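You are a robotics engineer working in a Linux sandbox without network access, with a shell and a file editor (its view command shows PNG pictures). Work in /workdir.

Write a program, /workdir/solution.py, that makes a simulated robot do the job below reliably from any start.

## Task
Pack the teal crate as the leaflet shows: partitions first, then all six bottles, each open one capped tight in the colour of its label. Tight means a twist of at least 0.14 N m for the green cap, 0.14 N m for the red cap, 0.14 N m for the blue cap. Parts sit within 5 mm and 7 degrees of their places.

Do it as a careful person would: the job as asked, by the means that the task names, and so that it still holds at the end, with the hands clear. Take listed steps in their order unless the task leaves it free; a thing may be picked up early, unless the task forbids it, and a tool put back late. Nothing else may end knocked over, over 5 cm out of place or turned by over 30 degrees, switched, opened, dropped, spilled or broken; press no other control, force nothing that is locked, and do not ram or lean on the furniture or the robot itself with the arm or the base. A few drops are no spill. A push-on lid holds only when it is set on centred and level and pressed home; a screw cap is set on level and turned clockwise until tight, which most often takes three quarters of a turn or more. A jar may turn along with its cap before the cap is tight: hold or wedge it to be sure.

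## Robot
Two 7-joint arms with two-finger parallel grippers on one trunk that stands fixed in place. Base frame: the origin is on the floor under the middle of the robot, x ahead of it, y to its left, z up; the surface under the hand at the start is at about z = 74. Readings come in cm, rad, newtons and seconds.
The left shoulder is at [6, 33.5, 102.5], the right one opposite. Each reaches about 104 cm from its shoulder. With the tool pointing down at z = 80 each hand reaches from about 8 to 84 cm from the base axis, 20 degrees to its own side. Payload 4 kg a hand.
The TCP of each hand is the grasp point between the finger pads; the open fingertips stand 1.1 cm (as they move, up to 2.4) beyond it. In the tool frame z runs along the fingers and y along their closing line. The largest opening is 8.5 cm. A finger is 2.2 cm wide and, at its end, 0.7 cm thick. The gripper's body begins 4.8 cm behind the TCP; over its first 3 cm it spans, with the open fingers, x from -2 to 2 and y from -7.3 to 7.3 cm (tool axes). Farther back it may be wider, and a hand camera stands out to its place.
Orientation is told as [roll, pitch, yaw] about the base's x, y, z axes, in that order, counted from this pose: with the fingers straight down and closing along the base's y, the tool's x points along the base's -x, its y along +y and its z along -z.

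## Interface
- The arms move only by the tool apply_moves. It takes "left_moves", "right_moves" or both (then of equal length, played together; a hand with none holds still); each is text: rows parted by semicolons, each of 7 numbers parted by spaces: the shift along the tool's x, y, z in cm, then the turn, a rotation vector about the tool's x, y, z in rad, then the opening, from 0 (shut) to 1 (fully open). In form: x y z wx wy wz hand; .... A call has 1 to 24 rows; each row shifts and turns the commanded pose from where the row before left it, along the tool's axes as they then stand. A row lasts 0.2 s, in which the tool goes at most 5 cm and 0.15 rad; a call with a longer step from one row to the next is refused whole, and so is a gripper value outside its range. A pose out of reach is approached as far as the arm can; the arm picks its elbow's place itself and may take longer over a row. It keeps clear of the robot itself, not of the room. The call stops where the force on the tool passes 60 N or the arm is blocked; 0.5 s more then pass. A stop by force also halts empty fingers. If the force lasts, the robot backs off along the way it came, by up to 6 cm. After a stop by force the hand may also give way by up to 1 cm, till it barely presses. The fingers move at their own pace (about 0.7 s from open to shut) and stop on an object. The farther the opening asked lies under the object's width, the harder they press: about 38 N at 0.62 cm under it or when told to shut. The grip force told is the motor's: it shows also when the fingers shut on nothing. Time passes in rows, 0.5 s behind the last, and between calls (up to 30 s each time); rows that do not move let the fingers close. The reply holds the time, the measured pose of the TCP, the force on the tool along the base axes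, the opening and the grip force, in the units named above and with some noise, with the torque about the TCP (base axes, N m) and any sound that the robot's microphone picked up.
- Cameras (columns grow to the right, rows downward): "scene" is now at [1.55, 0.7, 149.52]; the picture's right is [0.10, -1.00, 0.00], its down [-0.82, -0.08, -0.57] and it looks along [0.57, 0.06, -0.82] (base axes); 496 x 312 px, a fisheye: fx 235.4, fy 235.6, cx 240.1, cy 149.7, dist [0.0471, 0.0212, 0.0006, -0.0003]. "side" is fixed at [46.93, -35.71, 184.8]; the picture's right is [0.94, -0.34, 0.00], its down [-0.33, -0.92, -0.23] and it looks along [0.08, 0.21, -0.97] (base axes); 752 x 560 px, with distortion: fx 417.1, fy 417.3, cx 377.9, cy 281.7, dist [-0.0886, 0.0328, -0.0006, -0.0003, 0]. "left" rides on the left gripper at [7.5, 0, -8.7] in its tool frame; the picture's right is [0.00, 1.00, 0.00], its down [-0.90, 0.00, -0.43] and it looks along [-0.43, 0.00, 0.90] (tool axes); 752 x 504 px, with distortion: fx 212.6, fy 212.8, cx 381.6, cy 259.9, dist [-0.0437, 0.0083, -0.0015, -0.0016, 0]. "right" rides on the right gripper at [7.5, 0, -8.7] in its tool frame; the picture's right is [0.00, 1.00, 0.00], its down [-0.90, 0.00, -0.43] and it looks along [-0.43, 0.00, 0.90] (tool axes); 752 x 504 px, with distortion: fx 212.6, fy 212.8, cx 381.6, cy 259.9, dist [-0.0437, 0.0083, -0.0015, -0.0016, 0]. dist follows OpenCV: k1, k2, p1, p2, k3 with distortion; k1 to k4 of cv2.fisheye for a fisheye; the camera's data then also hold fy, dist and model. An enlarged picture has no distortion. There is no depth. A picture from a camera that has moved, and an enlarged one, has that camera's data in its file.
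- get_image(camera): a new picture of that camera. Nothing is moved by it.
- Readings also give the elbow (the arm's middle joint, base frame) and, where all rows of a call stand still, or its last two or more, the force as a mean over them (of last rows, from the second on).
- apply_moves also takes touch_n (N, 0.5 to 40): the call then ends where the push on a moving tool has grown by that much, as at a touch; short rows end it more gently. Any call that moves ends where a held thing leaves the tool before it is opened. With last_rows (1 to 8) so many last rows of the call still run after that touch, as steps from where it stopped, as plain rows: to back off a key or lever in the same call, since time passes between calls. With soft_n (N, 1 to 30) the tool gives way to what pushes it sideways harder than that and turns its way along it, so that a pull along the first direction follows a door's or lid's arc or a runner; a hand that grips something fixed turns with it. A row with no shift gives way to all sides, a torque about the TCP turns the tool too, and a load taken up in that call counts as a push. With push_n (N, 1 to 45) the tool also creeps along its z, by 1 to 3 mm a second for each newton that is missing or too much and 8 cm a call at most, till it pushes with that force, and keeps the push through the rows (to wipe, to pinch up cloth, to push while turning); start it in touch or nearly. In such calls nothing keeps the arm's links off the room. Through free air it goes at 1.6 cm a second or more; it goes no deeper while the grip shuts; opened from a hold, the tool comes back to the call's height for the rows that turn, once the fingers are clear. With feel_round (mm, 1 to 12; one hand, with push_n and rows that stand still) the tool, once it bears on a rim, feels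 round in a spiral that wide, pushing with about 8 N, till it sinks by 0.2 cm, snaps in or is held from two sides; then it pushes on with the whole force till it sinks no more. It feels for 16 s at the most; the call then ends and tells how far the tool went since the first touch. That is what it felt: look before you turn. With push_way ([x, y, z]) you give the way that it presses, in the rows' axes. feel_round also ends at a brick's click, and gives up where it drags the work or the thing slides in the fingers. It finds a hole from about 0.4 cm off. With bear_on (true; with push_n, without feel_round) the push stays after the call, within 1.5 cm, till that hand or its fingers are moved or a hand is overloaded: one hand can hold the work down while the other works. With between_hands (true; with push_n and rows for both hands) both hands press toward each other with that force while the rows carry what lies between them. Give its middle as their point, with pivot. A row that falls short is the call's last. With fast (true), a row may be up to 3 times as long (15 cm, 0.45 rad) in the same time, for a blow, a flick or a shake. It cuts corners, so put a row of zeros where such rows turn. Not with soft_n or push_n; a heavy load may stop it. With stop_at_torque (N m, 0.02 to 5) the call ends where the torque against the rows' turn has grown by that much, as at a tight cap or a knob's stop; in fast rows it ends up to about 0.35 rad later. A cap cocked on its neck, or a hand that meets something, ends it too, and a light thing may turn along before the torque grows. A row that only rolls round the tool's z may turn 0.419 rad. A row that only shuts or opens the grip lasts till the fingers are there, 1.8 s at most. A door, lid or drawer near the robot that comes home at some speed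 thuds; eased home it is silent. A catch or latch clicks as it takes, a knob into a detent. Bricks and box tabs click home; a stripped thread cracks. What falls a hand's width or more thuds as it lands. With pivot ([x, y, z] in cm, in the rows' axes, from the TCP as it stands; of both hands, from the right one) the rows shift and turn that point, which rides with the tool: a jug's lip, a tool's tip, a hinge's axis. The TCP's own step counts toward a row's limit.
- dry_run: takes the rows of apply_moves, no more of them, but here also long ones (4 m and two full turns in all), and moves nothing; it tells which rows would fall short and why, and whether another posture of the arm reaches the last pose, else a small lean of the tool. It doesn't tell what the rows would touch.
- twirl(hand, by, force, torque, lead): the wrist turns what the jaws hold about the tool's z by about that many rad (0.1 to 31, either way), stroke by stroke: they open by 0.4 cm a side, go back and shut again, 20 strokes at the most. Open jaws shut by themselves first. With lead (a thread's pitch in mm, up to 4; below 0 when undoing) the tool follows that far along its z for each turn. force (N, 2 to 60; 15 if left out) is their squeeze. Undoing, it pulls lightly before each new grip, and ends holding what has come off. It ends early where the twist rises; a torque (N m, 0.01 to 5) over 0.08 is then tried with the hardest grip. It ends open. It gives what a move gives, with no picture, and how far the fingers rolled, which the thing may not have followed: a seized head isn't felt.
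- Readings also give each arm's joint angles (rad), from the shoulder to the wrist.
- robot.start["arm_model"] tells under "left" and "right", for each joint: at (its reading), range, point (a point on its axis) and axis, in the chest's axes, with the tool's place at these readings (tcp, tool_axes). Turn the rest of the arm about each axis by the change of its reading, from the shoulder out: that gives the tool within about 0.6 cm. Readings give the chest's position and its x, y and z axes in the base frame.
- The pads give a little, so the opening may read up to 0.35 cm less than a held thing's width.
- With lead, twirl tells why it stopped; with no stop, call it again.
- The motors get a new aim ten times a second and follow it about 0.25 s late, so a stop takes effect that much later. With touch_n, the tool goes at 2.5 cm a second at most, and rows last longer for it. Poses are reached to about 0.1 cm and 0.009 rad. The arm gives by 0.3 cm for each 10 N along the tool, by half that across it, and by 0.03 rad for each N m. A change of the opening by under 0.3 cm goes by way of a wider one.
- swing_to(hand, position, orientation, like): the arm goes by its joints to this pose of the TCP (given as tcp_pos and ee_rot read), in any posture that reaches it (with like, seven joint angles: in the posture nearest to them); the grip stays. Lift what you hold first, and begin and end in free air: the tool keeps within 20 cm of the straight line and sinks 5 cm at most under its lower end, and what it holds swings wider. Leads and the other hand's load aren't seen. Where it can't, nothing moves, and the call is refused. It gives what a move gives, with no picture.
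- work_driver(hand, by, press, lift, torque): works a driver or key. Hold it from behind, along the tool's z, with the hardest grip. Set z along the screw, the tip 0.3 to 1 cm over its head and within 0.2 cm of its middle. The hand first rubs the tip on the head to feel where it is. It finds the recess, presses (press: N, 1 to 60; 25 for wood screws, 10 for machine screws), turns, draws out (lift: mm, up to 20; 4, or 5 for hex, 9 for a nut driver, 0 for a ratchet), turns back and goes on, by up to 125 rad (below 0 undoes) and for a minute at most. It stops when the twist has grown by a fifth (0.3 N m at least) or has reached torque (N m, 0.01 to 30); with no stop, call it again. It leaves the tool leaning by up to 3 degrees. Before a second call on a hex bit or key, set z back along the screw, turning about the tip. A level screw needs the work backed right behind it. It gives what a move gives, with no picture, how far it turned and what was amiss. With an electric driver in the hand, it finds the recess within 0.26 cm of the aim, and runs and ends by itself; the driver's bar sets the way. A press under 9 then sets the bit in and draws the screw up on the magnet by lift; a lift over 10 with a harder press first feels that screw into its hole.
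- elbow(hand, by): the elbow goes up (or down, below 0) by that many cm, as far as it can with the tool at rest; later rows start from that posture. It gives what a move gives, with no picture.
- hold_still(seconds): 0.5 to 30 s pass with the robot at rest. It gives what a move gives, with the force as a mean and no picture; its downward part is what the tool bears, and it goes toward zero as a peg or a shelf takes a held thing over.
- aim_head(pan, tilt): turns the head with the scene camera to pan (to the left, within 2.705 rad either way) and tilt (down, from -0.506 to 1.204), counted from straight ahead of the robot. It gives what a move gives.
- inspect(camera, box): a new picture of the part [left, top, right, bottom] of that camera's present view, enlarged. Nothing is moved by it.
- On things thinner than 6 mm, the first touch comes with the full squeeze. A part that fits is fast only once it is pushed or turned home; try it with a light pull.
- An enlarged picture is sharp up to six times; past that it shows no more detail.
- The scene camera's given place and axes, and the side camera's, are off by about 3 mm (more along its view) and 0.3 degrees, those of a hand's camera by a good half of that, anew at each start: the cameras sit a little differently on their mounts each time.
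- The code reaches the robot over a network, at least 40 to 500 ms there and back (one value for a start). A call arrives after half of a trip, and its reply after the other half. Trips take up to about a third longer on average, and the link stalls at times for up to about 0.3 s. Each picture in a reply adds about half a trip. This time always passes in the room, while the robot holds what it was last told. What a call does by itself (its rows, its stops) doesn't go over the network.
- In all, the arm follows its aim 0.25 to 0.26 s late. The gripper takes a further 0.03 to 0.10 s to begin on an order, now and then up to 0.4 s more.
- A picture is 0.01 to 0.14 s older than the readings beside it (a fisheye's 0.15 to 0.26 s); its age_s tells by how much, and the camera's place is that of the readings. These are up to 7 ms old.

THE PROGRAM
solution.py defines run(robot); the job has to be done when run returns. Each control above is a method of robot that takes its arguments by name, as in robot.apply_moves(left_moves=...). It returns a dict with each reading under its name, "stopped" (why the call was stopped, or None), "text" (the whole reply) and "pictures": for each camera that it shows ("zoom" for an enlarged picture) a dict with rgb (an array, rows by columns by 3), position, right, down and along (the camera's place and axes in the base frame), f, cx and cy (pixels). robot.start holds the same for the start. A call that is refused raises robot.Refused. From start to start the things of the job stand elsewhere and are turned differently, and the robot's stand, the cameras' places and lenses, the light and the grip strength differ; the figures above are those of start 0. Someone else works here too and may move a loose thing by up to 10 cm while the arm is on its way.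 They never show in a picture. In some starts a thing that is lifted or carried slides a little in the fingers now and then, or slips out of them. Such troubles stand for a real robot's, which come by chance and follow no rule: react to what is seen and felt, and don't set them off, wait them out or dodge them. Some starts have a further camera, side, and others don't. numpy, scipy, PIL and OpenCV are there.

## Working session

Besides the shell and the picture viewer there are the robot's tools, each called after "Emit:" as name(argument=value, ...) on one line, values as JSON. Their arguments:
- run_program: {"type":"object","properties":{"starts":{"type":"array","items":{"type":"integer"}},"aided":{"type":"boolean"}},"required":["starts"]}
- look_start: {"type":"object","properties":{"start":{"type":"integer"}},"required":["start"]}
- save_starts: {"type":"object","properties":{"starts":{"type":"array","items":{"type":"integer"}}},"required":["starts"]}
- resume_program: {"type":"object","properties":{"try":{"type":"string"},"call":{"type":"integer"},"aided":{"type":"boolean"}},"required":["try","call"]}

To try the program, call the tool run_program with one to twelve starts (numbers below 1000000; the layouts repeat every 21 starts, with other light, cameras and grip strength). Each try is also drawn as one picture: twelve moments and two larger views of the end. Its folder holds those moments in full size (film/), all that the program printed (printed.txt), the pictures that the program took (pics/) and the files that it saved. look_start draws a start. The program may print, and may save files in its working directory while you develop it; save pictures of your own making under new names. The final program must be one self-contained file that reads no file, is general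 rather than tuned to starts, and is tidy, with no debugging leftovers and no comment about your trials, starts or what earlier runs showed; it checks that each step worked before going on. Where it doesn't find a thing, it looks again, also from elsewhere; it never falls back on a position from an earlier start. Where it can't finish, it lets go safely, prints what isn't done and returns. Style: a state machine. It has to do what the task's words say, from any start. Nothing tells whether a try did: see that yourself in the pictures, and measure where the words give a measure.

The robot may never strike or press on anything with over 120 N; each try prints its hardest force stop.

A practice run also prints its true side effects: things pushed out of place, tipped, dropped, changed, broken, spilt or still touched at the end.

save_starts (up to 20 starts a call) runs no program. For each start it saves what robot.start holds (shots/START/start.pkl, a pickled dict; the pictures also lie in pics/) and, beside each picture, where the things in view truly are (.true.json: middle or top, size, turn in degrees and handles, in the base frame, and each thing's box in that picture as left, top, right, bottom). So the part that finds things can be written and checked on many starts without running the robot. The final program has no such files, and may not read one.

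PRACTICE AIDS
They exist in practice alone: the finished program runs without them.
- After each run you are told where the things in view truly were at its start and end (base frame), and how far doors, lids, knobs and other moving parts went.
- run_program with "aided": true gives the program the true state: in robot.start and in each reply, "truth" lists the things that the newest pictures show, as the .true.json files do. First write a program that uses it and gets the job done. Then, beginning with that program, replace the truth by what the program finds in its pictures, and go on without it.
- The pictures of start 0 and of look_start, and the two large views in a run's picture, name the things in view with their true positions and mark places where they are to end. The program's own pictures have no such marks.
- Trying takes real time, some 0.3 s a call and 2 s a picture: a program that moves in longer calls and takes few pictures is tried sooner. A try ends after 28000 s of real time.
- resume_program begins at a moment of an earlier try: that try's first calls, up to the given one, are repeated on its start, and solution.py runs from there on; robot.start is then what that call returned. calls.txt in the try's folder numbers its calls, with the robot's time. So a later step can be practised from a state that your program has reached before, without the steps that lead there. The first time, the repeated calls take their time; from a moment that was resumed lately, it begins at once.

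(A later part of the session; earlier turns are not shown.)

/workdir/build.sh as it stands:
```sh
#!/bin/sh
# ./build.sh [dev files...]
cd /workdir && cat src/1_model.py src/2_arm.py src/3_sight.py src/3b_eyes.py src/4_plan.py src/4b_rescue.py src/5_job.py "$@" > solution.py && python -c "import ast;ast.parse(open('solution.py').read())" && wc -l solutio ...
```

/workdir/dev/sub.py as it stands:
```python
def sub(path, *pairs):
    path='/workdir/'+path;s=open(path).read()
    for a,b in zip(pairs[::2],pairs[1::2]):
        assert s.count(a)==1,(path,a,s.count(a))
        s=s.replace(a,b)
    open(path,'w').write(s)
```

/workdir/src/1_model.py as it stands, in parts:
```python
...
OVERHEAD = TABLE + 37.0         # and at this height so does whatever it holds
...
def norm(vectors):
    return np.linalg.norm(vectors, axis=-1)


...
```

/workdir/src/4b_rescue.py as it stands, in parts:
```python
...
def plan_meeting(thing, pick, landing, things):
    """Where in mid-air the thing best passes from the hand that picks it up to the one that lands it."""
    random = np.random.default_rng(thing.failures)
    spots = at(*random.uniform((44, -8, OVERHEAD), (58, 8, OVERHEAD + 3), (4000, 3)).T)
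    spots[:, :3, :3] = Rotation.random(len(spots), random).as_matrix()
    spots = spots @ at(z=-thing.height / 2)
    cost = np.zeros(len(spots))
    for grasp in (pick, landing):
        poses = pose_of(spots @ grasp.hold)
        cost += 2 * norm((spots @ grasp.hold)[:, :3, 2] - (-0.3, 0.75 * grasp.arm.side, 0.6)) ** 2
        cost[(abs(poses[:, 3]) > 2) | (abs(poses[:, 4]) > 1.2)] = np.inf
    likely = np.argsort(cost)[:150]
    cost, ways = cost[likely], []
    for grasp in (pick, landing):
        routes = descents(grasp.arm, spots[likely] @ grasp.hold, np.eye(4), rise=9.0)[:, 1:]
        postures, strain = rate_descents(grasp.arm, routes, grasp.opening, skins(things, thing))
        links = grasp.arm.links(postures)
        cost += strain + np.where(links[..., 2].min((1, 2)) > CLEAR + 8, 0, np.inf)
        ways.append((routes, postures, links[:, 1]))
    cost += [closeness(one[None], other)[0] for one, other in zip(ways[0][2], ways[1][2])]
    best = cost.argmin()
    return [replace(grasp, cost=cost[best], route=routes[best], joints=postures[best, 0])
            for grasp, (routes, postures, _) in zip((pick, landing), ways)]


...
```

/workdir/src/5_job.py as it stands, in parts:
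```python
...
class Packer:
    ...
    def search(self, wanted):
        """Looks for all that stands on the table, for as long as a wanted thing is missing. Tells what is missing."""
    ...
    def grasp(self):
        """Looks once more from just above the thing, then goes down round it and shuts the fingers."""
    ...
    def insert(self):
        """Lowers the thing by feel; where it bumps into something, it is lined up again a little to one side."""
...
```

```bash
cd /workdir && cat dev/b_rescue.py; grep -h "RESCUE \[" runs/027*/log.txt | sed 's/array//g; s/  */ /g' | cut -c1-260
```

```text
import sys;sys.path.insert(0,'/workdir/dev')
from w import *
E=pickle.load(open('/workdir/tmp/fallen.pkl','rb'))
B={}
for f in glob.glob('/workdir/tmp/b_fallen_*.pkl'): B.update(pickle.load(open(f,'rb')))
part=int(sys.argv[-1]);only=[int(a) for a in sys.argv[1:-1]]
for k in sorted(only or B)[part::2]:
    c=E[k];e=c['near'][0];T=things_of(e);th=T[c['name']];th.base=None;th.frame=B[k][0 if k in (18,52) else 1]
    near=[picture(x) for x in c['near']];mask(near,T,th)
    if th.kind!='bottle':
        ways=sorted((th.frame,th.frame@at(z=th.height,roll=np.pi)),key=lambda w:-w[2,2]);u,l=(unevenness(near,carried(w,th.plain_patch())) for w in ways)
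        th.frame=ways[int(u>(0.22 if th.round else l))]
    th.rest()
    if not th.fallen: continue
    st=pickle.load(open(f"/workdir/runs/{c['run']}/start.pkl",'rb'));arms=[Arm(None,h,dict(st)) for h in('left','right')]
    t0=time.process_time();r=plan_rescue(arms,th,T['crate'].frame@th.seat,list(T.values()))
    s=f"{k:2d} {th.name[:5]} {th.middle[:3,3].round(1)} tilt {np.degrees(lean_of(th.frame)):3.0f} cpu {time.process_time()-t0:4.1f} "
    if r:
        s+=f"cost {r.cost:4.1f} pick {r.pick.arm.name[0]} {r.pick.cost:4.1f} w{r.pick.width:.1f} lean {np.degrees(lean_of(frame(r.pick.route[2]))):2.0f} at {r.pick.hold[:3,3].round(1)} land {r.landing.arm.name[0]} {r.landing.cost:4.1f} lean {np.degrees(lean_of(r.landing.hold)):2.0f} x {r.landing.hold[0,3]:.1f}"
        if r.giving: s+=f" meet {r.giving.cost:.1f} {r.giving.route[1][3:].round(1)} {r.taking.route[1][3:].round(1)}"
    else:
        s+=f"NONE picks {len(plan_picks(arms,th,list(T.values())))}";d=plan_shove(arms,th,list(T.values()))
        if d: s+=f" drag {d.arm.name} {d.cost:.1f} {d.route[2]} {(d.route[3]-d.route[2])[:2]} crate {T['crate'].position}"
    if r:
        class Fake:
            class Refused(Exception): pass
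            n=0;low=999;lowlink=999
            def swing_to(self,hand,position,orientation,like):
                a=[a for a in arms if a.name==hand][0];Q=np.linspace(a.joints,like,15);H=a.chain(Q)[0];self.n+=1
                if a.load: self.low=min(self.low,carried(H@np.linalg.inv(a.hold@np.eye(4))@np.linalg.inv(th0),skin0)[...,2].min())
                self.lowlink=min(self.lowlink,a.links(Q)[...,2].min())
                assert norm(H[-1,:3,3]-position)<0.3,(H[-1,:3,3],position)
                assert (a.limits[:,0]<like).all() and (a.limits[:,1]>like).all(),like
                return {f'{hand}_joint angles':like,f'{hand}_tcp_pos':position,f'{hand}_ee_rot':orientation}
        F=Fake();th0=th.frame.copy();skin0=th.skin();out=[]
        for a in arms: a.robot=F
        def sw(a,p,q):
            F.n=0;a.swing(p,q);out.append(F.n)
        def jump(a,p):
            q=a.rehearse(a.near_aim(p)[None,None],a.joints)[0][0,0];a.readings.update({f'{a.name}_joint angles':q,f'{a.name}_tcp_pos':p[:3],f'{a.name}_ee_rot':p[3:]});a.aim=a.unwound(p,q)
        try:
            for a in arms: a.swing(a.rest,a.rest_joints)
            a=r.pick.arm;sw(a,r.pick.route[0],r.pick.joints);jump(a,a.overhead(r.pick.route[0]));a.load,a.hold=th,r.pick.hold
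            if r.giving:
                sw(a,r.giving.route[0],r.giving.joints);b=r.taking.arm;sw(b,r.taking.route[0],r.taking.joints);a.load=None;sw(a,a.rest,a.rest_joints)
                jump(b,r.taking.route[1]);b.load,b.hold=th,r.landing.hold;a=b
            sw(a,a.overhead(r.landing.route[0]),r.landing.joints)
        except Exception as ex: s+=f' EXC {ex!r}'
        s+=f' stages {out} load>{F.low:.0f} links>{F.lowlink:.0f}'
    print(s,flush=True)
 RESCUE [64.98 6.99 74.15] tilt 90 cost 19.4 pick left w5.85 lean 20 at [-0.67 -1.9 3. ] land right at [3.12 0. 5.98] (([ 48.74, 3.14, 115.09, -0.88, -0.31, 0.58]), ([ 48.7 , -2.01, 114.51, -0.68, 0.73, 3.84]))
 RESCUE [65.23 6.86 74.15] tilt 90 cost 19.7 pick left w5.85 lean 20 at [0.67 1.9 3. ] land right at [-3.12 0. 5.98] (([ 47.04, 1.5 , 115.01, 0.9 , 0.33, 3.3 ]), ([ 44.87, -3.18, 114.46, -0.64, 0.75, 3.44]))
 RESCUE [72.28 15.31 79.03] tilt 0 cost 0.7 pick left w0.3 lean 15 at [-0.42 0. 5.98] land left at [-0.42 0. 5.98] None
 RESCUE [65.21 2.96 83.26] tilt 19 cost 3.4 pick left w0.3 lean 5 at [3.12 0. 5.98] land left at [3.12 0. 5.98] None
 RESCUE [72.01 23.25 78.94] tilt 0 cost 1.5 pick left w0.3 lean 0 at [-2.7 0. 6.03] land left at [-2.7 0. 6.03] None
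 RESCUE [61.87 19.25 74.15] tilt 90 cost 13.7 pick left w5.85 lean 0 at [ 2.7 -1.65 3. ] land right at [-2.7 0. 6.03] (([ 52.77, 4.12, 110.03, 0.62, 0.87, 2.95]), ([ 55.21, 0.16, 114.45, 0.95, -0.87, 6.09]))
 RESCUE [77.99 22.29 74.15] tilt 90 cost 14.0 pick left w5.85 lean 0 at [ 6.3 -1.65 3. ] land right at [-0.42 0. 5.98] (([ 48.49, 8.81, 110.61, -0.36, -0.6 , 5.66]), ([ 51.22, 2.68, 114.03, -1.06, 0.49, 2.79]))
 RESCUE [50. -3.98 75.13] tilt 89 cost 11.6 pick right w5.85 lean 7 at [-2.7 0.65 3. ] land left at [2.7 0. 6.03] (([ 55.62, -2.49, 116.3 , 0.52, -0.9 , 6.19]), ([ 51.83, 0.83, 112.64, -1.05, -0.9 , -0.09]))
 RESCUE [73.88 19.37 77.73] tilt 46 cost 13.3 pick left w0.3 lean 48 at [5.88 0. 5.98] land left at [5.88 0. 5.98] None
 RESCUE [73.82 19.35 77.84] tilt 46 cost 13.8 pick right w0.3 lean 48 at [5.88 0. 5.98] land right at [5.88 0. 5.98] None
 RESCUE [73.84 19.35 77.82] tilt 46 cost 13.7 pick right w0.3 lean 48 at [-5.88 0. 5.98] land right at [-5.88 0. 5.98] None
 RESCUE [76.9 18.02 77.55] tilt 6 cost 2.4 pick left w0.3 lean 16 at [0.42 0. 5.98] land left at [0.42 0. 5.98] None
 RESCUE [57.08 18.2 74.15] tilt 90 cost 13.6 pick left w5.85 lean 0 at [-2.7 1.65 3. ] land right at [2.7 0. 6.03] (([ 42.26, 4.49, 113.19, 0.59, 0.66, 2.9 ]), ([ 45.39, 0.19, 116.77, 0.98, -0.66, 6.04]))
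 RESCUE [64.39 15.29 76.15] tilt 90 cost 15.8 pick left w5.85 lean 0 at [-2.7 -1.65 3. ] land right at [2.7 0. 6.03] (([ 49.26, -5.79, 115.61, -1.2 , -0.77, 0.01]), ([ 43.86, -8.46, 113.44, 0.37, -0.77, 6.29]))
 RESCUE [80.85 28.29 74.15] tilt 90 cost 19.9 pick left w5.85 lean 20 at [-0.67 -1.9 3. ] land right at [3.12 0. 5.98] (([ 52.93, -0.43, 113.49, -0.61, 0.02, 0.21]), ([ 50.95, -5.16, 112.73, -1.01, 0.41, 3.33]))
 RESCUE [60.3 64.71 95.08] tilt 88 cost 7.6 pick left w0.3 lean 32 at [-4.12 0. 5.22] land right at [2.28 0. 5.98] (([ 53.68, -1.92, 114.61, 0.6 , -0.35, 4.43]), ([ 55.05, -7.6 , 111.92, -0.59, -0.31, 1.72]))
 RESCUE [60.74 64.86 95.94] tilt 87 cost 7.0 pick left w0.3 lean 31 at [4.12 0. 5.22] land right at [-0.42 0. 5.98] (([ 51.32, 4.21, 114.27, -0.68, 0.65, 1.19]), ([ 51.92, -0.33, 113.83, -0.59, -0.46, 1.94]))
 RESCUE [57.3 69.62 96.38] tilt 57 cost 2.7 pick left w0.3 lean 49 at [0.42 0. 5.98] land left at [0.42 0. 5.98] None
 RESCUE [57.76 70.06 97.13] tilt 84 cost 10.8 pick left w5.85 lean 22 at [3.37 0.9 3. ] land right at [-0.42 0. 5.98] (([ 47.92, 9.51, 114.14, 0.73, 0.29, 3.38]), ([ 45.67, 5.19, 113.58, -0.86, 0.73, 3.42]))
 RESCUE [56.52 68.95 97.57] tilt 83 cost 10.8 pick left w5.85 lean 21 at [3.37 0.9 3. ] land right at [-0.42 0. 5.98] (([ 47.92, 9.51, 114.14, 0.73, 0.29, 3.38]), ([ 45.67, 5.19, 113.58, -0.86, 0.73, 3.42]))
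 RESCUE [55.88 68.5 98.14] tilt 86 cost 12.0 pick left w5.85 lean 5 at [2.7 0.65 3. ] land right at [-2.7 0. 6.03] (([ 50.13, 7.43, 114.08, 0.81, 0.36, 3.08]), ([ 44.31, 5.22, 113.8 , -0.76, 0.36, 3.08]))
 RESCUE [54.17 67.38 98.43] tilt 84 cost 10.7 pick left w5.85 lean 21 at [3.37 0.9 3. ] land right at [-0.42 0. 5.98] (([ 47.92, 9.51, 114.14, 0.73, 0.29, 3.38]), ([ 45.67, 5.19, 113.58, -0.86, 0.73, 3.42]))
 RESCUE [58.78 65.2 90.41] tilt 97 cost 6.8 pick left w0.3 lean 61 at [1.54 0. 5.56] land left at [1.54 0. 5.56] None
 RESCUE [60.67 63.95 93.66] tilt 90 cost 7.7 pick left w0.3 lean 40 at [-7.72 0. 2.42] land right at [0. 0. 6.03] (([ 46.73, 4.91, 113.77, -0.54, 0.53, 1.17]), ([ 45.85, -3.57, 113.69, -0.5 , -0.4 , 1.67]))
 RESCUE [61. 64.71 96.62] tilt 88 cost 4.8 pick left w0.3 lean 59 at [-0.82 0. 5.82] land left at [-0.82 0. 5.82] None
 RESCUE [60.32 64.7 92.88] tilt 94 cost 9.3 pick left w0.3 lean 45 at [4.12 0. 5.22] land right at [-0.42 0. 5.98] (([ 48.76, 9.11, 115.94, -0.78, 0.58, 1.22]), ([ 49.79, 4.66, 115.42, -0.71, -0.45, 2.07]))
 RESCUE [60.22 65.14 96. ] tilt 87 cost 4.5 pick left w0.3 lean 57 at [1.88 0. 5.82] land left at [1.88 0. 5.82] None
 RESCUE [69.29 22.85 78.33] tilt 90 cost 11.2 pick left w5.85 lean 13 at [-6.97 0.9 3. ] land right at [0. 0. 6.03] (([ 40.38, -5.87, 112.3 , -0.84, -0.57, 0.24]), ([ 46.47, -8.96, 115.76, -0.85, 0.32, 3.11]))
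 RESCUE [67.95 15.26 74.15] tilt 90 cost 13.4 pick left w5.85 lean 0 at [2.7 1.65 3. ] land right at [-2.7 0. 6.03] (([ 49.39, -5.7 , 115.88, 0.72, 0.32, 3.11]), ([ 43.91, -8.87, 114.91, -0.85, 0.32, 3.11]))
 RESCUE [63.9 5.21 79.15] tilt 80 cost 12.1 pick right w5.85 lean 15 at [-6.97 -0.9 3. ] land left at [0. 0. 6.03] (([ 43.55, -3.59, 113.47, 0.76, -0.37, 5.89]), ([ 50.71, -1.77, 115.47, 0.87, 0.11, 2.99]))
 RESCUE [69.09 19.35 76.15] tilt 90 cost 15.4 pick left w5.85 lean 0 at [-2.7 1.65 3. ] land right at [2.7 0. 6.03] (([ 46.77, -5.65, 111.01, 0.74, 0.43, 3.05]), ([ 50.98, -9.42, 114.04, -0.83, 0.43, 3.05]))
 RESCUE [49.84 17.42 77.02] tilt 1 cost 1.6 pick left w0.3 lean 1 at [2.7 0. 6.03] land left at [2.7 0. 6.03] None
 RESCUE [62.87 6.76 74.15] tilt 90 cost 15.1 pick right w5.85 lean 0 at [3.6 1.65 3. ] land left at [-2.7 0. 6.03] (([ 43.41, -4.26, 112.99, -1.04, 0.13, 3.28]), ([ 48.96, -0.5 , 115.57, -0.53, -0.13, 0.14]))
```

```bash
cd /workdir && sh dev/two.sh dev/b_rescue.py > tmp/r0.txt; cat > tmp/e.py <<'EOF'
import sys;sys.path.insert(0,'/workdir/dev')
from sub import sub
sub('src/4b_rescue.py','random.uniform((44, -8, OVERHEAD), (58, 8, OVERHEAD + 3)','random.uniform((54, -8, OVERHEAD), (64, 8, OVERHEAD + 3)',
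'''        cost += strain + np.where(links''','''        cost += strain + 0.1 * norm(postures[:, 0] - grasp.joints) ** 2
        cost += np.where(links''')
EOF
python tmp/e.py; sh dev/two.sh dev/b_rescue.py > tmp/r1.txt; for f in tmp/r0.txt tmp/r1.txt; do grep -E "meet|NONE|EXC" $f | sed 's/ pick.*meet/ meet/' | cut -c1-170; echo; done
```

```text
Still running in the background as job /tmp/bash_jobs.1000/3ad8793c00d5 (pid 10425).
```

```bash
cd /workdir; python - <<'EOF'
import re
def rd(f):
    D={}
    for l in open(f):
        k=int(l.split()[0]);m=re.search(r'meet ([\d.]+)',l);st=re.search(r'stages (.*)',l)
        D[k]=(l.split()[1],m and float(m.group(1)),'NONE' in l,'EXC' in l,st and st.group(1))
    return D
A,B=rd('tmp/r0.txt'),rd('tmp/r1.txt')
for k in A:
    if A[k][1] or B[k][1] or A[k][2] or B[k][2] or B[k][3]: print(k,A[k],B[k][1:])
EOF
```

```text
0 ('long', None, True, False, None) (None, True, False, None)
6 ('green', None, True, False, None) (None, True, False, None)
9 ('long', None, True, False, None) (None, True, False, None)
10 ('secon', 0.7, False, False, '[1, 1, 1, 1, 1] load>106 links>102') (1.9, False, False, '[1, 1, 1, 1, 1] load>101 links>102')
13 ('green', None, True, False, None) (None, True, False, None)
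17 ('first', None, True, False, None) (None, True, False, None)
18 ('secon', 0.5, False, False, '[1, 1, 1, 1, 1] load>105 links>102') (0.8, False, False, '[1, 1, 1, 1, 1] load>105 links>102')
23 ('blue', 1.0, False, False, '[1, 1, 1, 1, 1] load>98 links>102') (2.6, False, False, '[1, 1, 1, 1, 1] load>96 links>102')
24 ('long', 0.0, False, False, '[1, 1, 1, 1, 1] load>103 links>102') (1.1, False, False, '[1, 1, 1, 1, 1] load>102 links>102')
26 ('secon', 0.1, False, False, '[1, 1, 1, 1, 1] load>105 links>102') (0.9, False, False, '[1, 1, 1, 1, 1] load>104 links>102')
30 ('green', 1.0, False, False, '[1, 1, 1, 1, 1] load>105 links>102') (4.0, False, False, '[1, 1, 1, 1, 1] load>105 links>102')
31 ('red', 2.1, False, False, '[1, 1, 1, 1, 1] load>101 links>102') (2.8, False, False, '[1, 1, 1, 1, 1] load>101 links>102')
32 ('long', 0.1, False, False, '[1, 1, 1, 1, 1] load>103 links>102') (0.8, False, False, '[1, 1, 1, 1, 1] load>103 links>102')
39 ('red', 1.5, False, False, '[1, 1, 1, 1, 1] load>100 links>102') (3.6, False, False, '[1, 1, 1, 1, 1] load>96 links>102')
40 ('blue', 2.1, False, False, '[1, 1, 1, 1, 1] load>99 links>102') (2.8, False, False, '[1, 1, 1, 1, 1] load>102 links>102')
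42 ('first', 0.4, False, False, '[1, 1, 1, 1, 1] load>101 links>102') (1.7, False, False, '[1, 1, 1, 1, 1] load>103 links>102')
47 ('green', 2.1, False, False, '[1, 1, 1, 1, 1] load>94 links>102') (2.7, False, False, '[1, 1, 1, 1, 1] load>101 links>102')
51 ('secon', None, True, False, None) (None, True, False, None)
52 ('ketch', 1.3, False, False, '[1, 1, 1, 1, 1] load>94 links>102') (2.2, False, False, '[1, 1, 1, 1, 1] load>96 links>102')
58 ('first', 0.5, False, False, '[1, 1, 1, 1, 1] load>100 links>102') (4.4, False, False, '[1, 1, 1, 1, 1] load>97 links>102')
```

```bash
cd /workdir && ./build.sh dev/watch.py dev/drop_plates.py
```

```text
2422 solution.py
```

Emit:
run_program(starts=[197,198,199,210,211,212,213,214,215,216,217,218], aided=true)

```text
start 197: the program ran to its end; ended at 981 s after 276 calls; force stops 0; side effects: none; picture: runs/030_start197/film.png
truly, at the start (base frame, cm): refill crate middle [69.2, 3.3, 77.4], turned 92.0 degrees; long partition middle [78.2, 30.6, 77.6], turned -121.0 degrees; short partition middle [72.7, 36.3, 77.6], turned -121.0 degrees; short partition middle [73.9, 30.9, 77.6], turned -121.0 degrees; ketchup bottle middle [62.9, 17.9, 81.2], turned -173.0 degrees; fish sauce bottle middle [49.5, 12.0, 81.2], turned 34.0 degrees; chilli sauce bottle middle [52.0, 34.8, 81.2], turned 21.0 degrees; vinegar bottle middle [62.7, -39.1, 81.0], turned -1.0 degrees; soy sauce bottle middle [57.5, -19.5, 81.0], turned 76.0 degrees; cooking oil bottle middle [74.6, -20.5, 81.0], turned 8.0 degrees; green cap middle [64.3, -25.5, 74.8], turned 132.0 degrees; red cap middle [55.7, -28.2, 74.8], turned 84.0 degrees; blue cap middle [51.8, 3.6, 74.8], turned 105.0 degrees
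truly, at the end (base frame, cm): refill crate middle [69.2, 3.3, 77.4], turned 92.0 degrees; long partition middle [76.5, 21.2, 75.3], turned -122.0 degrees; short partition middle [72.7, 36.4, 77.6], turned -122.0 degrees; short partition middle [73.9, 31.0, 77.6], turned -121.0 degrees; ketchup bottle middle [62.9, 17.9, 81.2], turned -173.0 degrees; fish sauce bottle middle [49.5, 12.0, 81.2], turned 34.0 degrees; chilli sauce bottle middle [52.0, 34.8, 81.2], turned 21.0 degrees; vinegar bottle middle [62.7, -39.1, 81.0], turned -1.0 degrees; soy sauce bottle middle [57.5, -19.5, 81.0], turned 76.0 degrees; cooking oil bottle middle [74.6, -20.5, 81.0], turned 8.0 degrees; green cap middle [64.3, -25.5, 74.8], turned 132.0 degrees; red cap middle [55.7, -28.2, 74.8], turned 84.0 degrees; blue cap middle [51.8, 3.6, 74.8], turned 105.0 degrees
Trouble with the long partition: dropped on purpose
Not done: the long partition is not in its place; the first short partition is not in its place; the second short partition is not in its place; the ketchup bottle is not in its place; the fish sauce bottle is not in its place; the chilli sauce bottle is not in its place; the vinegar bottle is not in its place; the soy sauce bottle is not in its place; the cooking oil bottle is not in its place; the green cap is not in its place; the red cap is not in its place; the blue cap is not in its place

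start 198: the program ran to its end; ended at 961 s after 335 calls; force stops 0; side effects: none; picture: runs/030_start198/film.png
truly, at the start (base frame, cm): refill crate middle [56.1, -22.0, 77.4], turned -83.0 degrees; long partition middle [69.1, 19.1, 77.6], turned -110.0 degrees; short partition middle [62.6, 23.5, 77.6], turned -110.0 degrees; short partition middle [64.8, 18.5, 77.6], turned -110.0 degrees; ketchup bottle middle [43.8, 6.4, 81.2], turned -41.0 degrees; fish sauce bottle middle [43.5, 18.7, 81.2], turned -90.0 degrees; chilli sauce bottle middle [53.0, 15.4, 81.2], turned 103.0 degrees; vinegar bottle middle [73.4, -45.5, 81.0], turned -5.0 degrees; soy sauce bottle middle [68.7, -24.0, 81.0], turned -30.0 degrees; cooking oil bottle middle [74.0, -16.5, 81.0], turned -103.0 degrees; green cap middle [67.4, -39.8, 74.8], turned 82.0 degrees; red cap middle [58.5, -48.3, 74.8], turned -166.0 degrees; blue cap middle [45.6, -4.3, 74.8], turned -8.0 degrees; partition holder middle [65.5, 20.4, 75.0], turned -110.0 degrees
truly, at the end (base frame, cm): refill crate middle [56.1, -22.0, 77.4], turned -84.0 degrees; long partition middle [56.1, -22.0, 77.5], turned -84.0 degrees; short partition middle [68.5, 13.3, 75.6], turned -115.0 degrees; short partition middle [63.8, 18.3, 77.6], turned -115.0 degrees; ketchup bottle middle [43.8, 6.4, 81.2], turned -41.0 degrees; fish sauce bottle middle [43.5, 18.7, 81.2], turned -90.0 degrees; chilli sauce bottle middle [53.0, 15.4, 81.2], turned 103.0 degrees; vinegar bottle middle [73.4, -45.5, 81.0], turned -5.0 degrees; soy sauce bottle middle [68.7, -24.0, 81.0], turned -30.0 degrees; cooking oil bottle middle [74.0, -16.5, 81.0], turned -103.0 degrees; green cap middle [67.4,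 -39.8, 74.8], turned 82.0 degrees; red cap middle [58.5, -48.3, 74.8], turned -166.0 degrees; blue cap middle [45.6, -4.3, 74.8], turned -8.0 degrees
Trouble with the long partition: dropped on purpose
Trouble with the first short partition: dropped on purpose
Trouble with the first short partition: the fingers of the left hand shut to 0.0 cm
Trouble with the first short partition: the fingers of the left hand shut to 0.0 cm
Trouble with the first short partition: the first short partition is not where it was
Trouble with the first short partition: the fingers of the left hand shut to 0.01 cm
Trouble with the first short partition: the first short partition is not where it was
Trouble with the first short partition: the first short partition is not where it was
Not done: the first short partition is not in its place; the second short partition is not in its place; the ketchup bottle is not in its place; the fish sauce bottle is not in its place; the chilli sauce bottle is not in its place; the vinegar bottle is not in its place; the soy sauce bottle is not in its place; the cooking oil bottle is not in its place; the green cap is not in its place; the red cap is not in its place; the blue cap is not in its place

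start 199: the program ran to its end; ended at 852 s after 416 calls; force stops 0; side effects: none; picture: runs/030_start199/film.png
truly, at the start (base frame, cm): refill crate middle [62.9, 4.1, 77.4], turned 99.0 degrees; long partition middle [72.7, 34.5, 77.6], turned -102.0 degrees; short partition middle [65.7, 38.1, 77.6], turned -102.0 degrees; short partition middle [68.6, 33.4, 77.6], turned -102.0 degrees; ketchup bottle middle [54.3, 48.6, 81.2], turned 123.0 degrees; fish sauce bottle middle [47.3, 24.9, 81.2], turned -160.0 degrees; chilli sauce bottle middle [48.9, 36.7, 81.2], turned -176.0 degrees; vinegar bottle middle [45.7, -15.2, 81.0], turned 117.0 degrees; soy sauce bottle middle [48.6, -1.3, 81.0], turned 47.0 degrees; cooking oil bottle middle [70.3, -16.8, 81.0], turned -129.0 degrees; green cap middle [57.0, -34.7, 74.8], turned -103.0 degrees; red cap middle [55.9, -14.7, 74.8], turned 86.0 degrees; blue cap middle [66.9, -9.9, 74.8], turned -76.0 degrees; partition holder middle [69.0, 35.3, 75.0], turned -102.0 degrees
truly, at the end (base frame, cm): refill crate middle [63.3, 4.4, 77.4], turned 99.0 degrees; long partition middle [63.2, 4.4, 77.5], turned -81.0 degrees; short partition middle [63.7, 1.8, 77.5], turned 10.0 degrees; short partition middle [62.8, 7.1, 77.5], turned -170.0 degrees; ketchup bottle middle [54.3, 48.6, 81.2], turned 123.0 degrees; fish sauce bottle middle [47.3, 24.9, 81.2], turned -160.0 degrees; chilli sauce bottle middle [48.9, 36.7, 81.2], turned -176.0 degrees; vinegar bottle middle [45.7, -15.2, 81.0], turned 117.0 degrees; soy sauce bottle middle [48.6, -1.3, 81.0], turned 47.0 degrees; cooking oil bottle middle [70.3, -16.8, 81.0], turned -129.0 degrees; green cap middle [57.0, -34.7,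 74.8], turned -103.0 degrees; red cap middle [55.9, -14.7, 74.8], turned 86.0 degrees; blue cap middle [66.9, -9.9, 74.8], turned -76.0 degrees
Trouble with the long partition: dropped on purpose
Trouble with the long partition: it does not go into its place
Trouble with the first short partition: dropped on purpose
Trouble with the second short partition: dropped on purpose
Not done: the ketchup bottle is not in its place; the fish sauce bottle is not in its place; the chilli sauce bottle is not in its place; the vinegar bottle is not in its place; the soy sauce bottle is not in its place; the cooking oil bottle is not in its place; the green cap is not in its place; the red cap is not in its place; the blue cap is not in its place

start 210: the program ran to its end; ended at 925 s after 480 calls; force stops 0; side effects: none; picture: runs/030_start210/film.png
truly, at the start (base frame, cm): refill crate middle [55.8, -3.1, 77.4], turned 141.0 degrees; long partition middle [75.5, 20.3, 77.6], turned -70.0 degrees; short partition middle [67.7, 19.6, 77.6], turned -70.0 degrees; short partition middle [72.6, 17.1, 77.6], turned -70.0 degrees; ketchup bottle middle [60.2, 41.1, 81.2], turned 128.0 degrees; fish sauce bottle middle [54.9, -24.5, 81.2], turned 137.0 degrees; chilli sauce bottle middle [51.1, 17.9, 81.2], turned -31.0 degrees; vinegar bottle middle [84.9, -32.2, 81.0], turned -37.0 degrees; soy sauce bottle middle [73.0, 2.9, 81.0], turned -70.0 degrees; cooking oil bottle middle [68.8, -50.3, 81.0], turned 22.0 degrees; green cap middle [62.3, -44.9, 74.8], turned -9.0 degrees; red cap middle [49.7, -37.0, 74.8], turned 55.0 degrees; blue cap middle [71.3, -4.7, 74.8], turned -30.0 degrees; partition holder middle [72.0, 19.0, 75.0], turned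 -70.0 degrees
truly, at the end (base frame, cm): refill crate middle [56.4, -2.7, 77.4], turned 142.0 degrees; long partition middle [56.4, -2.6, 77.5], turned -38.0 degrees; short partition middle [58.5, -4.4, 77.5], turned 52.0 degrees; short partition middle [54.2, -1.0, 77.5], turned -128.0 degrees; ketchup bottle middle [60.2, 41.1, 81.2], turned 128.0 degrees; fish sauce bottle middle [54.9, -24.5, 81.2], turned 137.0 degrees; chilli sauce bottle middle [51.1, 17.9, 81.2], turned -31.0 degrees; vinegar bottle middle [84.9, -32.2, 81.0], turned -37.0 degrees; soy sauce bottle middle [73.0, 2.9, 81.0], turned -70.0 degrees; cooking oil bottle middle [68.8, -50.3, 81.0], turned 22.0 degrees; green cap middle [62.3, -44.9, 74.8], turned -9.0 degrees; red cap middle [49.7, -37.0, 74.8], turned 55.0 degrees; blue cap middle [71.3, -4.7, 74.8], turned -30.0 degrees
Trouble with the long partition: dropped on purpose
Trouble with the first short partition: dropped on purpose
Trouble with the second short partition: dropped on purpose
Trouble with the second short partition: it does not go into its place
Not done: the ketchup bottle is not in its place; the fish sauce bottle is not in its place; the chilli sauce bottle is not in its place; the vinegar bottle is not in its place; the soy sauce bottle is not in its place; the cooking oil bottle is not in its place; the green cap is not in its place; the red cap is not in its place; the blue cap is not in its place

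start 211: the program ran to its end; ended at 1095 s after 491 calls; force stops 0; side effects: none; picture: runs/030_start211/film.png
truly, at the start (base frame, cm): refill crate middle [55.7, 3.5, 77.4], turned -172.0 degrees; long partition middle [69.0, 28.9, 77.6], turned -78.0 degrees; short partition middle [61.2, 29.3, 77.6], turned -78.0 degrees; short partition middle [65.7, 26.2, 77.6], turned -78.0 degrees; ketchup bottle middle [47.7, 44.5, 81.2], turned -157.0 degrees; fish sauce bottle middle [47.9, 30.7, 81.2], turned 75.0 degrees; chilli sauce bottle middle [60.3, 48.7, 81.2], turned 154.0 degrees; vinegar bottle middle [56.8, -8.7, 81.0], turned -159.0 degrees; soy sauce bottle middle [54.6, -25.4, 81.0], turned 105.0 degrees; cooking oil bottle middle [49.3, -15.2, 81.0], turned 79.0 degrees; green cap middle [66.7, -8.0, 74.8], turned -23.0 degrees; red cap middle [74.4, -12.3, 74.8], turned -42.0 degrees; blue cap middle [73.0, -29.2, 74.8], turned 132.0 degrees; partition holder middle [65.3, 28.1, 75.0], turned -78.0 degrees
truly, at the end (base frame, cm): refill crate middle [55.5, 3.9, 77.4], turned -171.0 degrees; long partition middle [55.5, 3.9, 77.5], turned -171.0 degrees; short partition middle [58.2, 4.4, 77.5], turned 99.0 degrees; short partition middle [52.9, 3.5, 77.5], turned -81.0 degrees; ketchup bottle middle [47.7, 44.5, 81.2], turned -157.0 degrees; fish sauce bottle middle [47.9, 30.7, 81.2], turned 75.0 degrees; chilli sauce bottle middle [60.3, 48.7, 81.2], turned 154.0 degrees; vinegar bottle middle [56.8, -8.7, 81.0], turned -159.0 degrees; soy sauce bottle middle [54.6, -25.4, 81.0], turned 105.0 degrees; cooking oil bottle middle [49.3, -15.2, 81.0], turned 79.0 degrees; green cap middle [66.7, -8.0, 74.8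], turned -23.0 degrees; red cap middle [74.4, -12.3, 74.8], turned -42.0 degrees; blue cap middle [73.0, -29.2, 74.8], turned 132.0 degrees
Trouble with the long partition: dropped on purpose
Trouble with the first short partition: dropped on purpose
Trouble with the first short partition: it does not go into its place
Trouble with the second short partition: dropped on purpose
Not done: the ketchup bottle is not in its place; the fish sauce bottle is not in its place; the chilli sauce bottle is not in its place; the vinegar bottle is not in its place; the soy sauce bottle is not in its place; the cooking oil bottle is not in its place; the green cap is not in its place; the red cap is not in its place; the blue cap is not in its place

start 212: the program ran to its end; ended at 958 s after 316 calls; force stops 0; side effects: none; picture: runs/030_start212/film.png
truly, at the start (base frame, cm): refill crate middle [67.9, -2.0, 77.4], turned 170.0 degrees; long partition middle [72.6, 16.9, 77.6], turned -104.0 degrees; short partition middle [65.7, 20.7, 77.6], turned -104.0 degrees; short partition middle [68.4, 15.9, 77.6], turned -104.0 degrees; ketchup bottle middle [76.0, 37.9, 81.2], turned 27.0 degrees; fish sauce bottle middle [52.5, 20.3, 81.2], turned 46.0 degrees; chilli sauce bottle middle [54.3, 34.3, 81.2], turned -7.0 degrees; vinegar bottle middle [57.2, -53.6, 81.0], turned -36.0 degrees; soy sauce bottle middle [75.9, -22.5, 81.0], turned -3.0 degrees; cooking oil bottle middle [66.2, -41.0, 81.0], turned -145.0 degrees; green cap middle [46.3, -32.0, 74.8], turned -6.0 degrees; red cap middle [57.6, -39.6, 74.8], turned 29.0 degrees; blue cap middle [79.5, -38.3, 74.8], turned 67.0 degrees; partition holder middle [68.9, 17.8, 75.0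], turned -104.0 degrees
truly, at the end (base frame, cm): refill crate middle [67.9, -2.0, 77.4], turned 170.0 degrees; long partition middle [71.3, 14.1, 76.1], turned -103.0 degrees; short partition middle [65.7, 20.7, 77.6], turned -104.0 degrees; short partition middle [68.2, 15.9, 77.6], turned -104.0 degrees; ketchup bottle middle [76.0, 37.9, 81.2], turned 27.0 degrees; fish sauce bottle middle [52.5, 20.3, 81.2], turned 46.0 degrees; chilli sauce bottle middle [54.3, 34.3, 81.2], turned -7.0 degrees; vinegar bottle middle [57.2, -53.6, 81.0], turned -36.0 degrees; soy sauce bottle middle [75.9, -22.5, 81.0], turned -3.0 degrees; cooking oil bottle middle [66.2, -41.0, 81.0], turned -145.0 degrees; green cap middle [46.3, -32.0, 74.8], turned -6.0 degrees; red cap middle [57.6, -39.6, 74.8], turned 29.0 degrees; blue cap middle [79.5, -38.3, 74.8], turned 67.0 degrees
Trouble with the long partition: dropped on purpose
Trouble with the long partition: the fingers met something on the way down
Trouble with the long partition: the fingers met something on the way down
Trouble with the long partition: the long partition is not where it was
Trouble with the long partition: the fingers met something on the way down
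Trouble with the long partition: the fingers met something on the way down
Trouble with the long partition: the long partition is not where it was
Trouble with the long partition: the fingers met something on the way down
Trouble with the long partition: the fingers met something on the way down
Trouble with the long partition: the fingers met something on the way down
Not done: the long partition is not in its place; the first short partition is not in its place; the second short partition is not in its place; the ketchup bottle is not in its place; the fish sauce bottle is not in its place; the chilli sauce bottle is not in its place; the vinegar bottle is not in its place; the soy sauce bottle is not in its place; the cooking oil bottle is not in its place; the green cap is not in its place; the red cap is not in its place; the blue cap is not in its place

start 213: the program ran to its end; ended at 1177 s after 413 calls; force stops 0; side effects: none; picture: runs/030_start213/film.png
truly, at the start (base frame, cm): refill crate middle [67.5, -11.5, 77.4], turned -168.0 degrees; long partition middle [73.4, 14.9, 77.6], turned -89.0 degrees; short partition middle [65.8, 16.7, 77.6], turned -89.0 degrees; short partition middle [69.7, 12.8, 77.6], turned -89.0 degrees; ketchup bottle middle [58.8, 10.6, 81.2], turned -128.0 degrees; fish sauce bottle middle [49.6, -3.8, 81.2], turned -66.0 degrees; chilli sauce bottle middle [52.2, 28.9, 81.2], turned 166.0 degrees; vinegar bottle middle [68.2, -24.5, 81.0], turned 8.0 degrees; soy sauce bottle middle [51.0, -14.4, 81.0], turned -23.0 degrees; cooking oil bottle middle [59.1, -32.2, 81.0], turned 57.0 degrees; green cap middle [54.1, -54.6, 74.8], turned -40.0 degrees; red cap middle [73.9, -31.8, 74.8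], turned 58.0 degrees; blue cap middle [76.2, -56.9, 74.8], turned 51.0 degrees; partition holder middle [69.6, 14.8, 75.0], turned -89.0 degrees
truly, at the end (base frame, cm): refill crate middle [67.4, -11.6, 77.4], turned -168.0 degrees; long partition middle [67.3, -11.7, 77.5], turned 12.0 degrees; short partition middle [67.9, 11.0, 79.0], turned -89.0 degrees; short partition middle [68.2, 12.5, 77.6], turned -90.0 degrees; ketchup bottle middle [58.8, 10.6, 81.2], turned -128.0 degrees; fish sauce bottle middle [49.6, -3.8, 81.2], turned -66.0 degrees; chilli sauce bottle middle [52.2, 28.9, 81.2], turned 166.0 degrees; vinegar bottle middle [68.2, -24.5, 81.0], turned 8.0 degrees; soy sauce bottle middle [51.0, -14.4, 81.0], turned -23.0 degrees; cooking oil bottle middle [59.1, -32.2, 81.0], turned 57.0 degrees; green cap middle [54.1, -54.6, 74.8], turned -40.0 degrees; red cap middle [73.9, -31.8, 74.8], turned 58.0 degrees; blue cap middle [76.2, -56.9, 74.8], turned 51.0 degrees
Trouble with the long partition: dropped on purpose
Trouble with the first short partition: dropped on purpose
Trouble with the first short partition: the fingers of the left hand shut to 0.72 cm
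Trouble with the first short partition: the fingers of the left hand shut to 0.6 cm
Trouble with the first short partition: the fingers of the left hand shut to 0.65 cm
Trouble with the first short partition: the fingers of the left hand shut to 0.61 cm
Trouble with the first short partition: no hand can take it
Trouble with the first short partition: the fingers of the left hand shut to 0.6 cm
Trouble with the first short partition: no hand can take it
Trouble with the first short partition: the fingers of the left hand shut to 0.6 cm
Not done: the first short partition is not in its place; the second short partition is not in its place; the ketchup bottle is not in its place; the fish sauce bottle is not in its place; the chilli sauce bottle is not in its place; the vinegar bottle is not in its place; the soy sauce bottle is not in its place; the cooking oil bottle is not in its place; the green cap is not in its place; the red cap is not in its place; the blue cap is not in its place

start 214: the program ran to its end; ended at 1001 s after 331 calls; force stops 0; side effects: none; picture: runs/030_start214/film.png
truly, at the start (base frame, cm): refill crate middle [59.8, -2.6, 77.4], turned 92.0 degrees; long partition middle [75.5, 30.7, 77.6], turned -80.0 degrees; short partition middle [67.7, 31.4, 77.6], turned -80.0 degrees; short partition middle [72.1, 28.1, 77.6], turned -80.0 degrees; ketchup bottle middle [60.3, 31.6, 81.2], turned -96.0 degrees; fish sauce bottle middle [47.5, 7.9, 81.2], turned 87.0 degrees; chilli sauce bottle middle [51.9, 39.5, 81.2], turned 103.0 degrees; vinegar bottle middle [52.9, -45.7, 81.0], turned -81.0 degrees; soy sauce bottle middle [52.8, -37.9, 81.0], turned -100.0 degrees; cooking oil bottle middle [62.9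, -34.3, 81.0], turned -129.0 degrees; green cap middle [71.9, -45.8, 74.8], turned -8.0 degrees; red cap middle [63.4, -42.6, 74.8], turned 84.0 degrees; blue cap middle [51.6, -31.3, 74.8], turned 1.0 degrees; partition holder middle [71.8, 30.1, 75.0], turned -80.0 degrees
truly, at the end (base frame, cm): refill crate middle [59.7, -2.6, 77.4], turned 91.0 degrees; long partition middle [59.8, -2.5, 77.5], turned -89.0 degrees; short partition middle [66.9, 19.9, 75.4], turned -76.0 degrees; short partition middle [72.3, 27.9, 77.6], turned -78.0 degrees; ketchup bottle middle [60.3, 31.6, 81.2], turned -96.0 degrees; fish sauce bottle middle [47.5, 7.9, 81.2], turned 87.0 degrees; chilli sauce bottle middle [51.9, 39.5, 81.2], turned 103.0 degrees; vinegar bottle middle [52.9, -45.7, 81.0], turned -81.0 degrees; soy sauce bottle middle [52.8, -37.9, 81.0], turned -100.0 degrees; cooking oil bottle middle [62.9, -34.3, 81.0], turned -129.0 degrees; green cap middle [71.9, -45.8, 74.8], turned -8.0 degrees; red cap middle [63.4, -42.6, 74.8], turned 84.0 degrees; blue cap middle [51.6, -31.3, 74.8], turned 1.0 degrees
Trouble with the long partition: dropped on purpose
Trouble with the first short partition: dropped on purpose
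Trouble with the first short partition: the first short partition is not where it was
Trouble with the first short partition: the first short partition is not where it was
Trouble with the first short partition: the fingers of the left hand shut to 0.02 cm
Not done: the first short partition is not in its place; the second short partition is not in its place; the ketchup bottle is not in its place; the fish sauce bottle is not in its place; the chilli sauce bottle is not in its place; the vinegar bottle is not in its place; the soy sauce bottle is not in its place; the cooking oil bottle is not in its place; the green cap is not in its place; the red cap is not in its place; the blue cap is not in its place

start 215: the program ran to its end; ended at 627 s after 244 calls; force stops 0; side effects: none; picture: runs/030_start215/film.png
truly, at the start (base frame, cm): refill crate middle [60.6, 1.9, 77.4], turned 33.0 degrees; long partition middle [67.5, 25.1, 77.6], turned -67.0 degrees; short partition middle [59.7, 24.0, 77.6], turned -67.0 degrees; short partition middle [64.8, 21.8, 77.6], turned -67.0 degrees; ketchup bottle middle [50.1, 32.6, 81.2], turned -50.0 degrees; fish sauce bottle middle [42.9, 8.7, 81.2], turned 73.0 degrees; chilli sauce bottle middle [46.8, 45.2, 81.2], turned -27.0 degrees; vinegar bottle middle [56.4, -18.3, 81.0], turned -176.0 degrees; soy sauce bottle middle [64.0, -32.9, 81.0], turned 68.0 degrees; cooking oil bottle middle [73.4, -14.5, 81.0], turned -71.0 degrees; green cap middle [44.5, -12.4, 74.8], turned -147.0 degrees; red cap middle [68.7, -23.5, 74.8], turned -57.0 degrees; blue cap middle [45.5, 1.0, 74.8], turned 23.0 degrees; partition holder middle [64.0, 23.6, 75.0], turned -67.0 degrees
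truly, at the end (base frame, cm): refill crate middle [60.5, 1.9, 77.4], turned 33.0 degrees; long partition middle [60.5, 1.9, 77.5], turned -147.0 degrees; short partition middle [58.2, 0.5, 77.5], turned -57.0 degrees; short partition middle [62.7, 3.4, 77.5], turned 123.0 degrees; ketchup bottle middle [50.1, 32.6, 81.2], turned -50.0 degrees; fish sauce bottle middle [42.9, 8.7, 81.2], turned 73.0 degrees; chilli sauce bottle middle [46.8, 45.2, 81.2], turned -27.0 degrees; vinegar bottle middle [56.4, -18.3, 81.0], turned -176.0 degrees; soy sauce bottle middle [64.0, -32.9, 81.0], turned 68.0 degrees; cooking oil bottle middle [73.4, -14.5, 81.0], turned -71.0 degrees; green cap middle [44.5, -12.4, 74.8], turned -147.0 degrees; red cap middle [68.7, -23.5, 74.8], turned -57.0 degrees; blue cap middle [45.5, 1.0, 74.8], turned 23.0 degrees
Trouble with the long partition: dropped on purpose
Trouble with the first short partition: dropped on purpose
Trouble with the second short partition: dropped on purpose
Not done: the ketchup bottle is not in its place; the fish sauce bottle is not in its place; the chilli sauce bottle is not in its place; the vinegar bottle is not in its place; the soy sauce bottle is not in its place; the cooking oil bottle is not in its place; the green cap is not in its place; the red cap is not in its place; the blue cap is not in its place

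start 216: the program ran to its end; ended at 1014 s after 416 calls; force stops 0; side effects: none; picture: runs/030_start216/film.png
truly, at the start (base frame, cm): refill crate middle [57.3, -8.5, 77.4], turned 18.0 degrees; long partition middle [72.9, 20.7, 77.6], turned -91.0 degrees; short partition middle [65.3, 22.9, 77.6], turned -91.0 degrees; short partition middle [69.1, 18.8, 77.6], turned -91.0 degrees; ketchup bottle middle [58.0, 15.5, 81.2], turned -94.0 degrees; fish sauce bottle middle [53.8, 6.0, 81.2], turned -81.0 degrees; chilli sauce bottle middle [60.6, 34.2, 81.2], turned -25.0 degrees; vinegar bottle middle [69.4, -49.7, 81.0], turned -75.0 degrees; soy sauce bottle middle [64.9, -23.4, 81.0], turned -10.0 degrees; cooking oil bottle middle [77.8, -27.6, 81.0], turned -179.0 degrees; green cap middle [52.3, -40.9, 74.8], turned -42.0 degrees; red cap middle [67.1, -38.9, 74.8], turned 170.0 degrees; blue cap middle [57.2, -22.4, 74.8], turned 150.0 degrees; partition holder middle [69.1, 20.8, 75.0], turned -91.0 degrees
truly, at the end (base frame, cm): refill crate middle [57.4, -8.4, 77.4], turned 18.0 degrees; long partition middle [57.4, -8.4, 77.5], turned 18.0 degrees; short partition middle [60.0, -7.6, 77.5], turned -72.0 degrees; short partition middle [54.8, -9.2, 77.5], turned 108.0 degrees; ketchup bottle middle [58.0, 15.5, 81.2], turned -94.0 degrees; fish sauce bottle middle [53.8, 6.0, 81.2], turned -81.0 degrees; chilli sauce bottle middle [60.6, 34.2, 81.2], turned -25.0 degrees; vinegar bottle middle [69.4, -49.7, 81.0], turned -75.0 degrees; soy sauce bottle middle [64.9, -23.4, 81.0], turned -10.0 degrees; cooking oil bottle middle [77.8, -27.6, 81.0], turned -179.0 degrees; green cap middle [52.3, -40.9,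 74.8], turned -42.0 degrees; red cap middle [67.1, -38.9, 74.8], turned 170.0 degrees; blue cap middle [57.2, -22.4, 74.8], turned 150.0 degrees
Trouble with the long partition: dropped on purpose
Trouble with the first short partition: the first short partition is not where it was
Trouble with the first short partition: dropped on purpose
Trouble with the second short partition: the second short partition is not where it was
Trouble with the second short partition: dropped on purpose
Trouble with the second short partition: the right hand did not get through: stopped in row 11 (right hand): the held thing left the tool; the commanded pose is now the measured one
Trouble with the second short partition: the left arm did not end its swing
Not done: the ketchup bottle is not in its place; the fish sauce bottle is not in its place; the chilli sauce bottle is not in its place; the vinegar bottle is not in its place; the soy sauce bottle is not in its place; the cooking oil bottle is not in its place; the green cap is not in its place; the red cap is not in its place; the blue cap is not in its place

start 217: the program ran to its end; ended at 881 s after 338 calls; force stops 0; side effects: none; picture: runs/030_start217/film.png
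truly, at the start (base frame, cm): refill crate middle [55.3, 3.1, 77.4], turned -167.0 degrees; long partition middle [80.6, 29.7, 77.6], turned -87.0 degrees; short partition middle [72.9, 31.3, 77.6], turned -87.0 degrees; short partition middle [76.9, 27.5, 77.6], turned -87.0 degrees; ketchup bottle middle [60.0, 24.9, 81.2], turned -141.0 degrees; fish sauce bottle middle [64.9, -15.2, 81.2], turned -52.0 degrees; chilli sauce bottle middle [50.6, 34.8, 81.2], turned 65.0 degrees; vinegar bottle middle [64.3, -27.6, 81.0], turned 176.0 degrees; soy sauce bottle middle [78.2, -27.7, 81.0], turned 134.0 degrees; cooking oil bottle middle [75.0, -17.7, 81.0], turned 78.0 degrees; green cap middle [54.0, -15.7, 74.8], turned 15.0 degrees; red cap middle [47.7, -28.3, 74.8], turned 92.0 degrees; blue cap middle [72.9, -43.7, 74.8], turned 169.0 degrees; partition holder middle [76.8, 29.5, 75.0], turned -87.0 degrees
truly, at the end (base frame, cm): refill crate middle [55.3, 2.9, 77.4], turned -167.0 degrees; long partition middle [55.3, 2.9, 77.5], turned 13.0 degrees; short partition middle [57.9, 3.5, 77.5], turned -77.0 degrees; short partition middle [52.7, 2.3, 77.5], turned 103.0 degrees; ketchup bottle middle [60.0, 24.9, 81.2], turned -141.0 degrees; fish sauce bottle middle [64.9, -15.2, 81.2], turned -52.0 degrees; chilli sauce bottle middle [50.6, 34.8, 81.2], turned 65.0 degrees; vinegar bottle middle [64.3, -27.6, 81.0], turned 176.0 degrees; soy sauce bottle middle [78.2, -27.7, 81.0], turned 134.0 degrees; cooking oil bottle middle [75.0, -17.7, 81.0], turned 78.0 degrees; green cap middle [54.0, -15.7, 74.8], turned 15.0 degrees; red cap middle [47.7, -28.3, 74.8], turned 92.0 degrees; blue cap middle [72.9, -43.7, 74.8], turned 169.0 degrees
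Trouble with the long partition: dropped on purpose
Trouble with the first short partition: the first short partition is not where it was
Trouble with the first short partition: dropped on purpose
Trouble with the second short partition: the second short partition is not where it was
Trouble with the second short partition: dropped on purpose
Not done: the ketchup bottle is not in its place; the fish sauce bottle is not in its place; the chilli sauce bottle is not in its place; the vinegar bottle is not in its place; the soy sauce bottle is not in its place; the cooking oil bottle is not in its place; the green cap is not in its place; the red cap is not in its place; the blue cap is not in its place

start 218: the program ran to its end; ended at 650 s after 309 calls; force stops 0; side effects: none; picture: runs/030_start218/film.png
truly, at the start (base frame, cm): refill crate middle [69.2, 3.3, 77.4], turned 92.0 degrees; long partition middle [78.2, 30.6, 77.6], turned -121.0 degrees; short partition middle [72.7, 36.3, 77.6], turned -121.0 degrees; short partition middle [73.9, 30.9, 77.6], turned -121.0 degrees; ketchup bottle middle [62.9, 17.9, 81.2], turned -173.0 degrees; fish sauce bottle middle [49.5, 12.0, 81.2], turned 34.0 degrees; chilli sauce bottle middle [52.0, 34.8, 81.2], turned 21.0 degrees; vinegar bottle middle [62.7, -39.1, 81.0], turned -1.0 degrees; soy sauce bottle middle [57.5, -19.5, 81.0], turned 76.0 degrees; cooking oil bottle middle [74.6, -20.5, 81.0], turned 8.0 degrees; green cap middle [64.3, -25.5, 74.8], turned 132.0 degrees; red cap middle [55.7, -28.2, 74.8], turned 84.0 degrees; blue cap middle [51.8, 3.6, 74.8], turned 105.0 degrees; partition holder middle [75.0, 32.6, 75.0], turned -121.0 degrees
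truly, at the end (base frame, cm): refill crate middle [69.4, 3.0, 77.4], turned 92.0 degrees; long partition middle [69.5, 3.1, 77.5], turned 92.0 degrees; short partition middle [69.6, 0.4, 77.5], turned -179.0 degrees; short partition middle [69.4, 5.8, 77.5], turned -178.0 degrees; ketchup bottle middle [62.9, 17.9, 81.2], turned -173.0 degrees; fish sauce bottle middle [49.5, 12.0, 81.2], turned 34.0 degrees; chilli sauce bottle middle [52.0, 34.8, 81.2], turned 21.0 degrees; vinegar bottle middle [62.7, -39.1, 81.0], turned -1.0 degrees; soy sauce bottle middle [57.5, -19.5, 81.0], turned 76.0 degrees; cooking oil bottle middle [74.6, -20.5, 81.0], turned 8.0 degrees; green cap middle [64.3, -25.5, 74.8], turned 132.0 degrees; red cap middle [55.7, -28.2, 74.8], turned 84.0 degrees; blue cap middle [51.8, 3.6, 74.8], turned 105.0 degrees
Trouble with the long partition: dropped on purpose
Trouble with the first short partition: dropped on purpose
Trouble with the second short partition: dropped on purpose
Not done: the ketchup bottle is not in its place; the fish sauce bottle is not in its place; the chilli sauce bottle is not in its place; the vinegar bottle is not in its place; the soy sauce bottle is not in its place; the cooking oil bottle is not in its place; the green cap is not in its place; the red cap is not in its place; the blue cap is not in its place
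```

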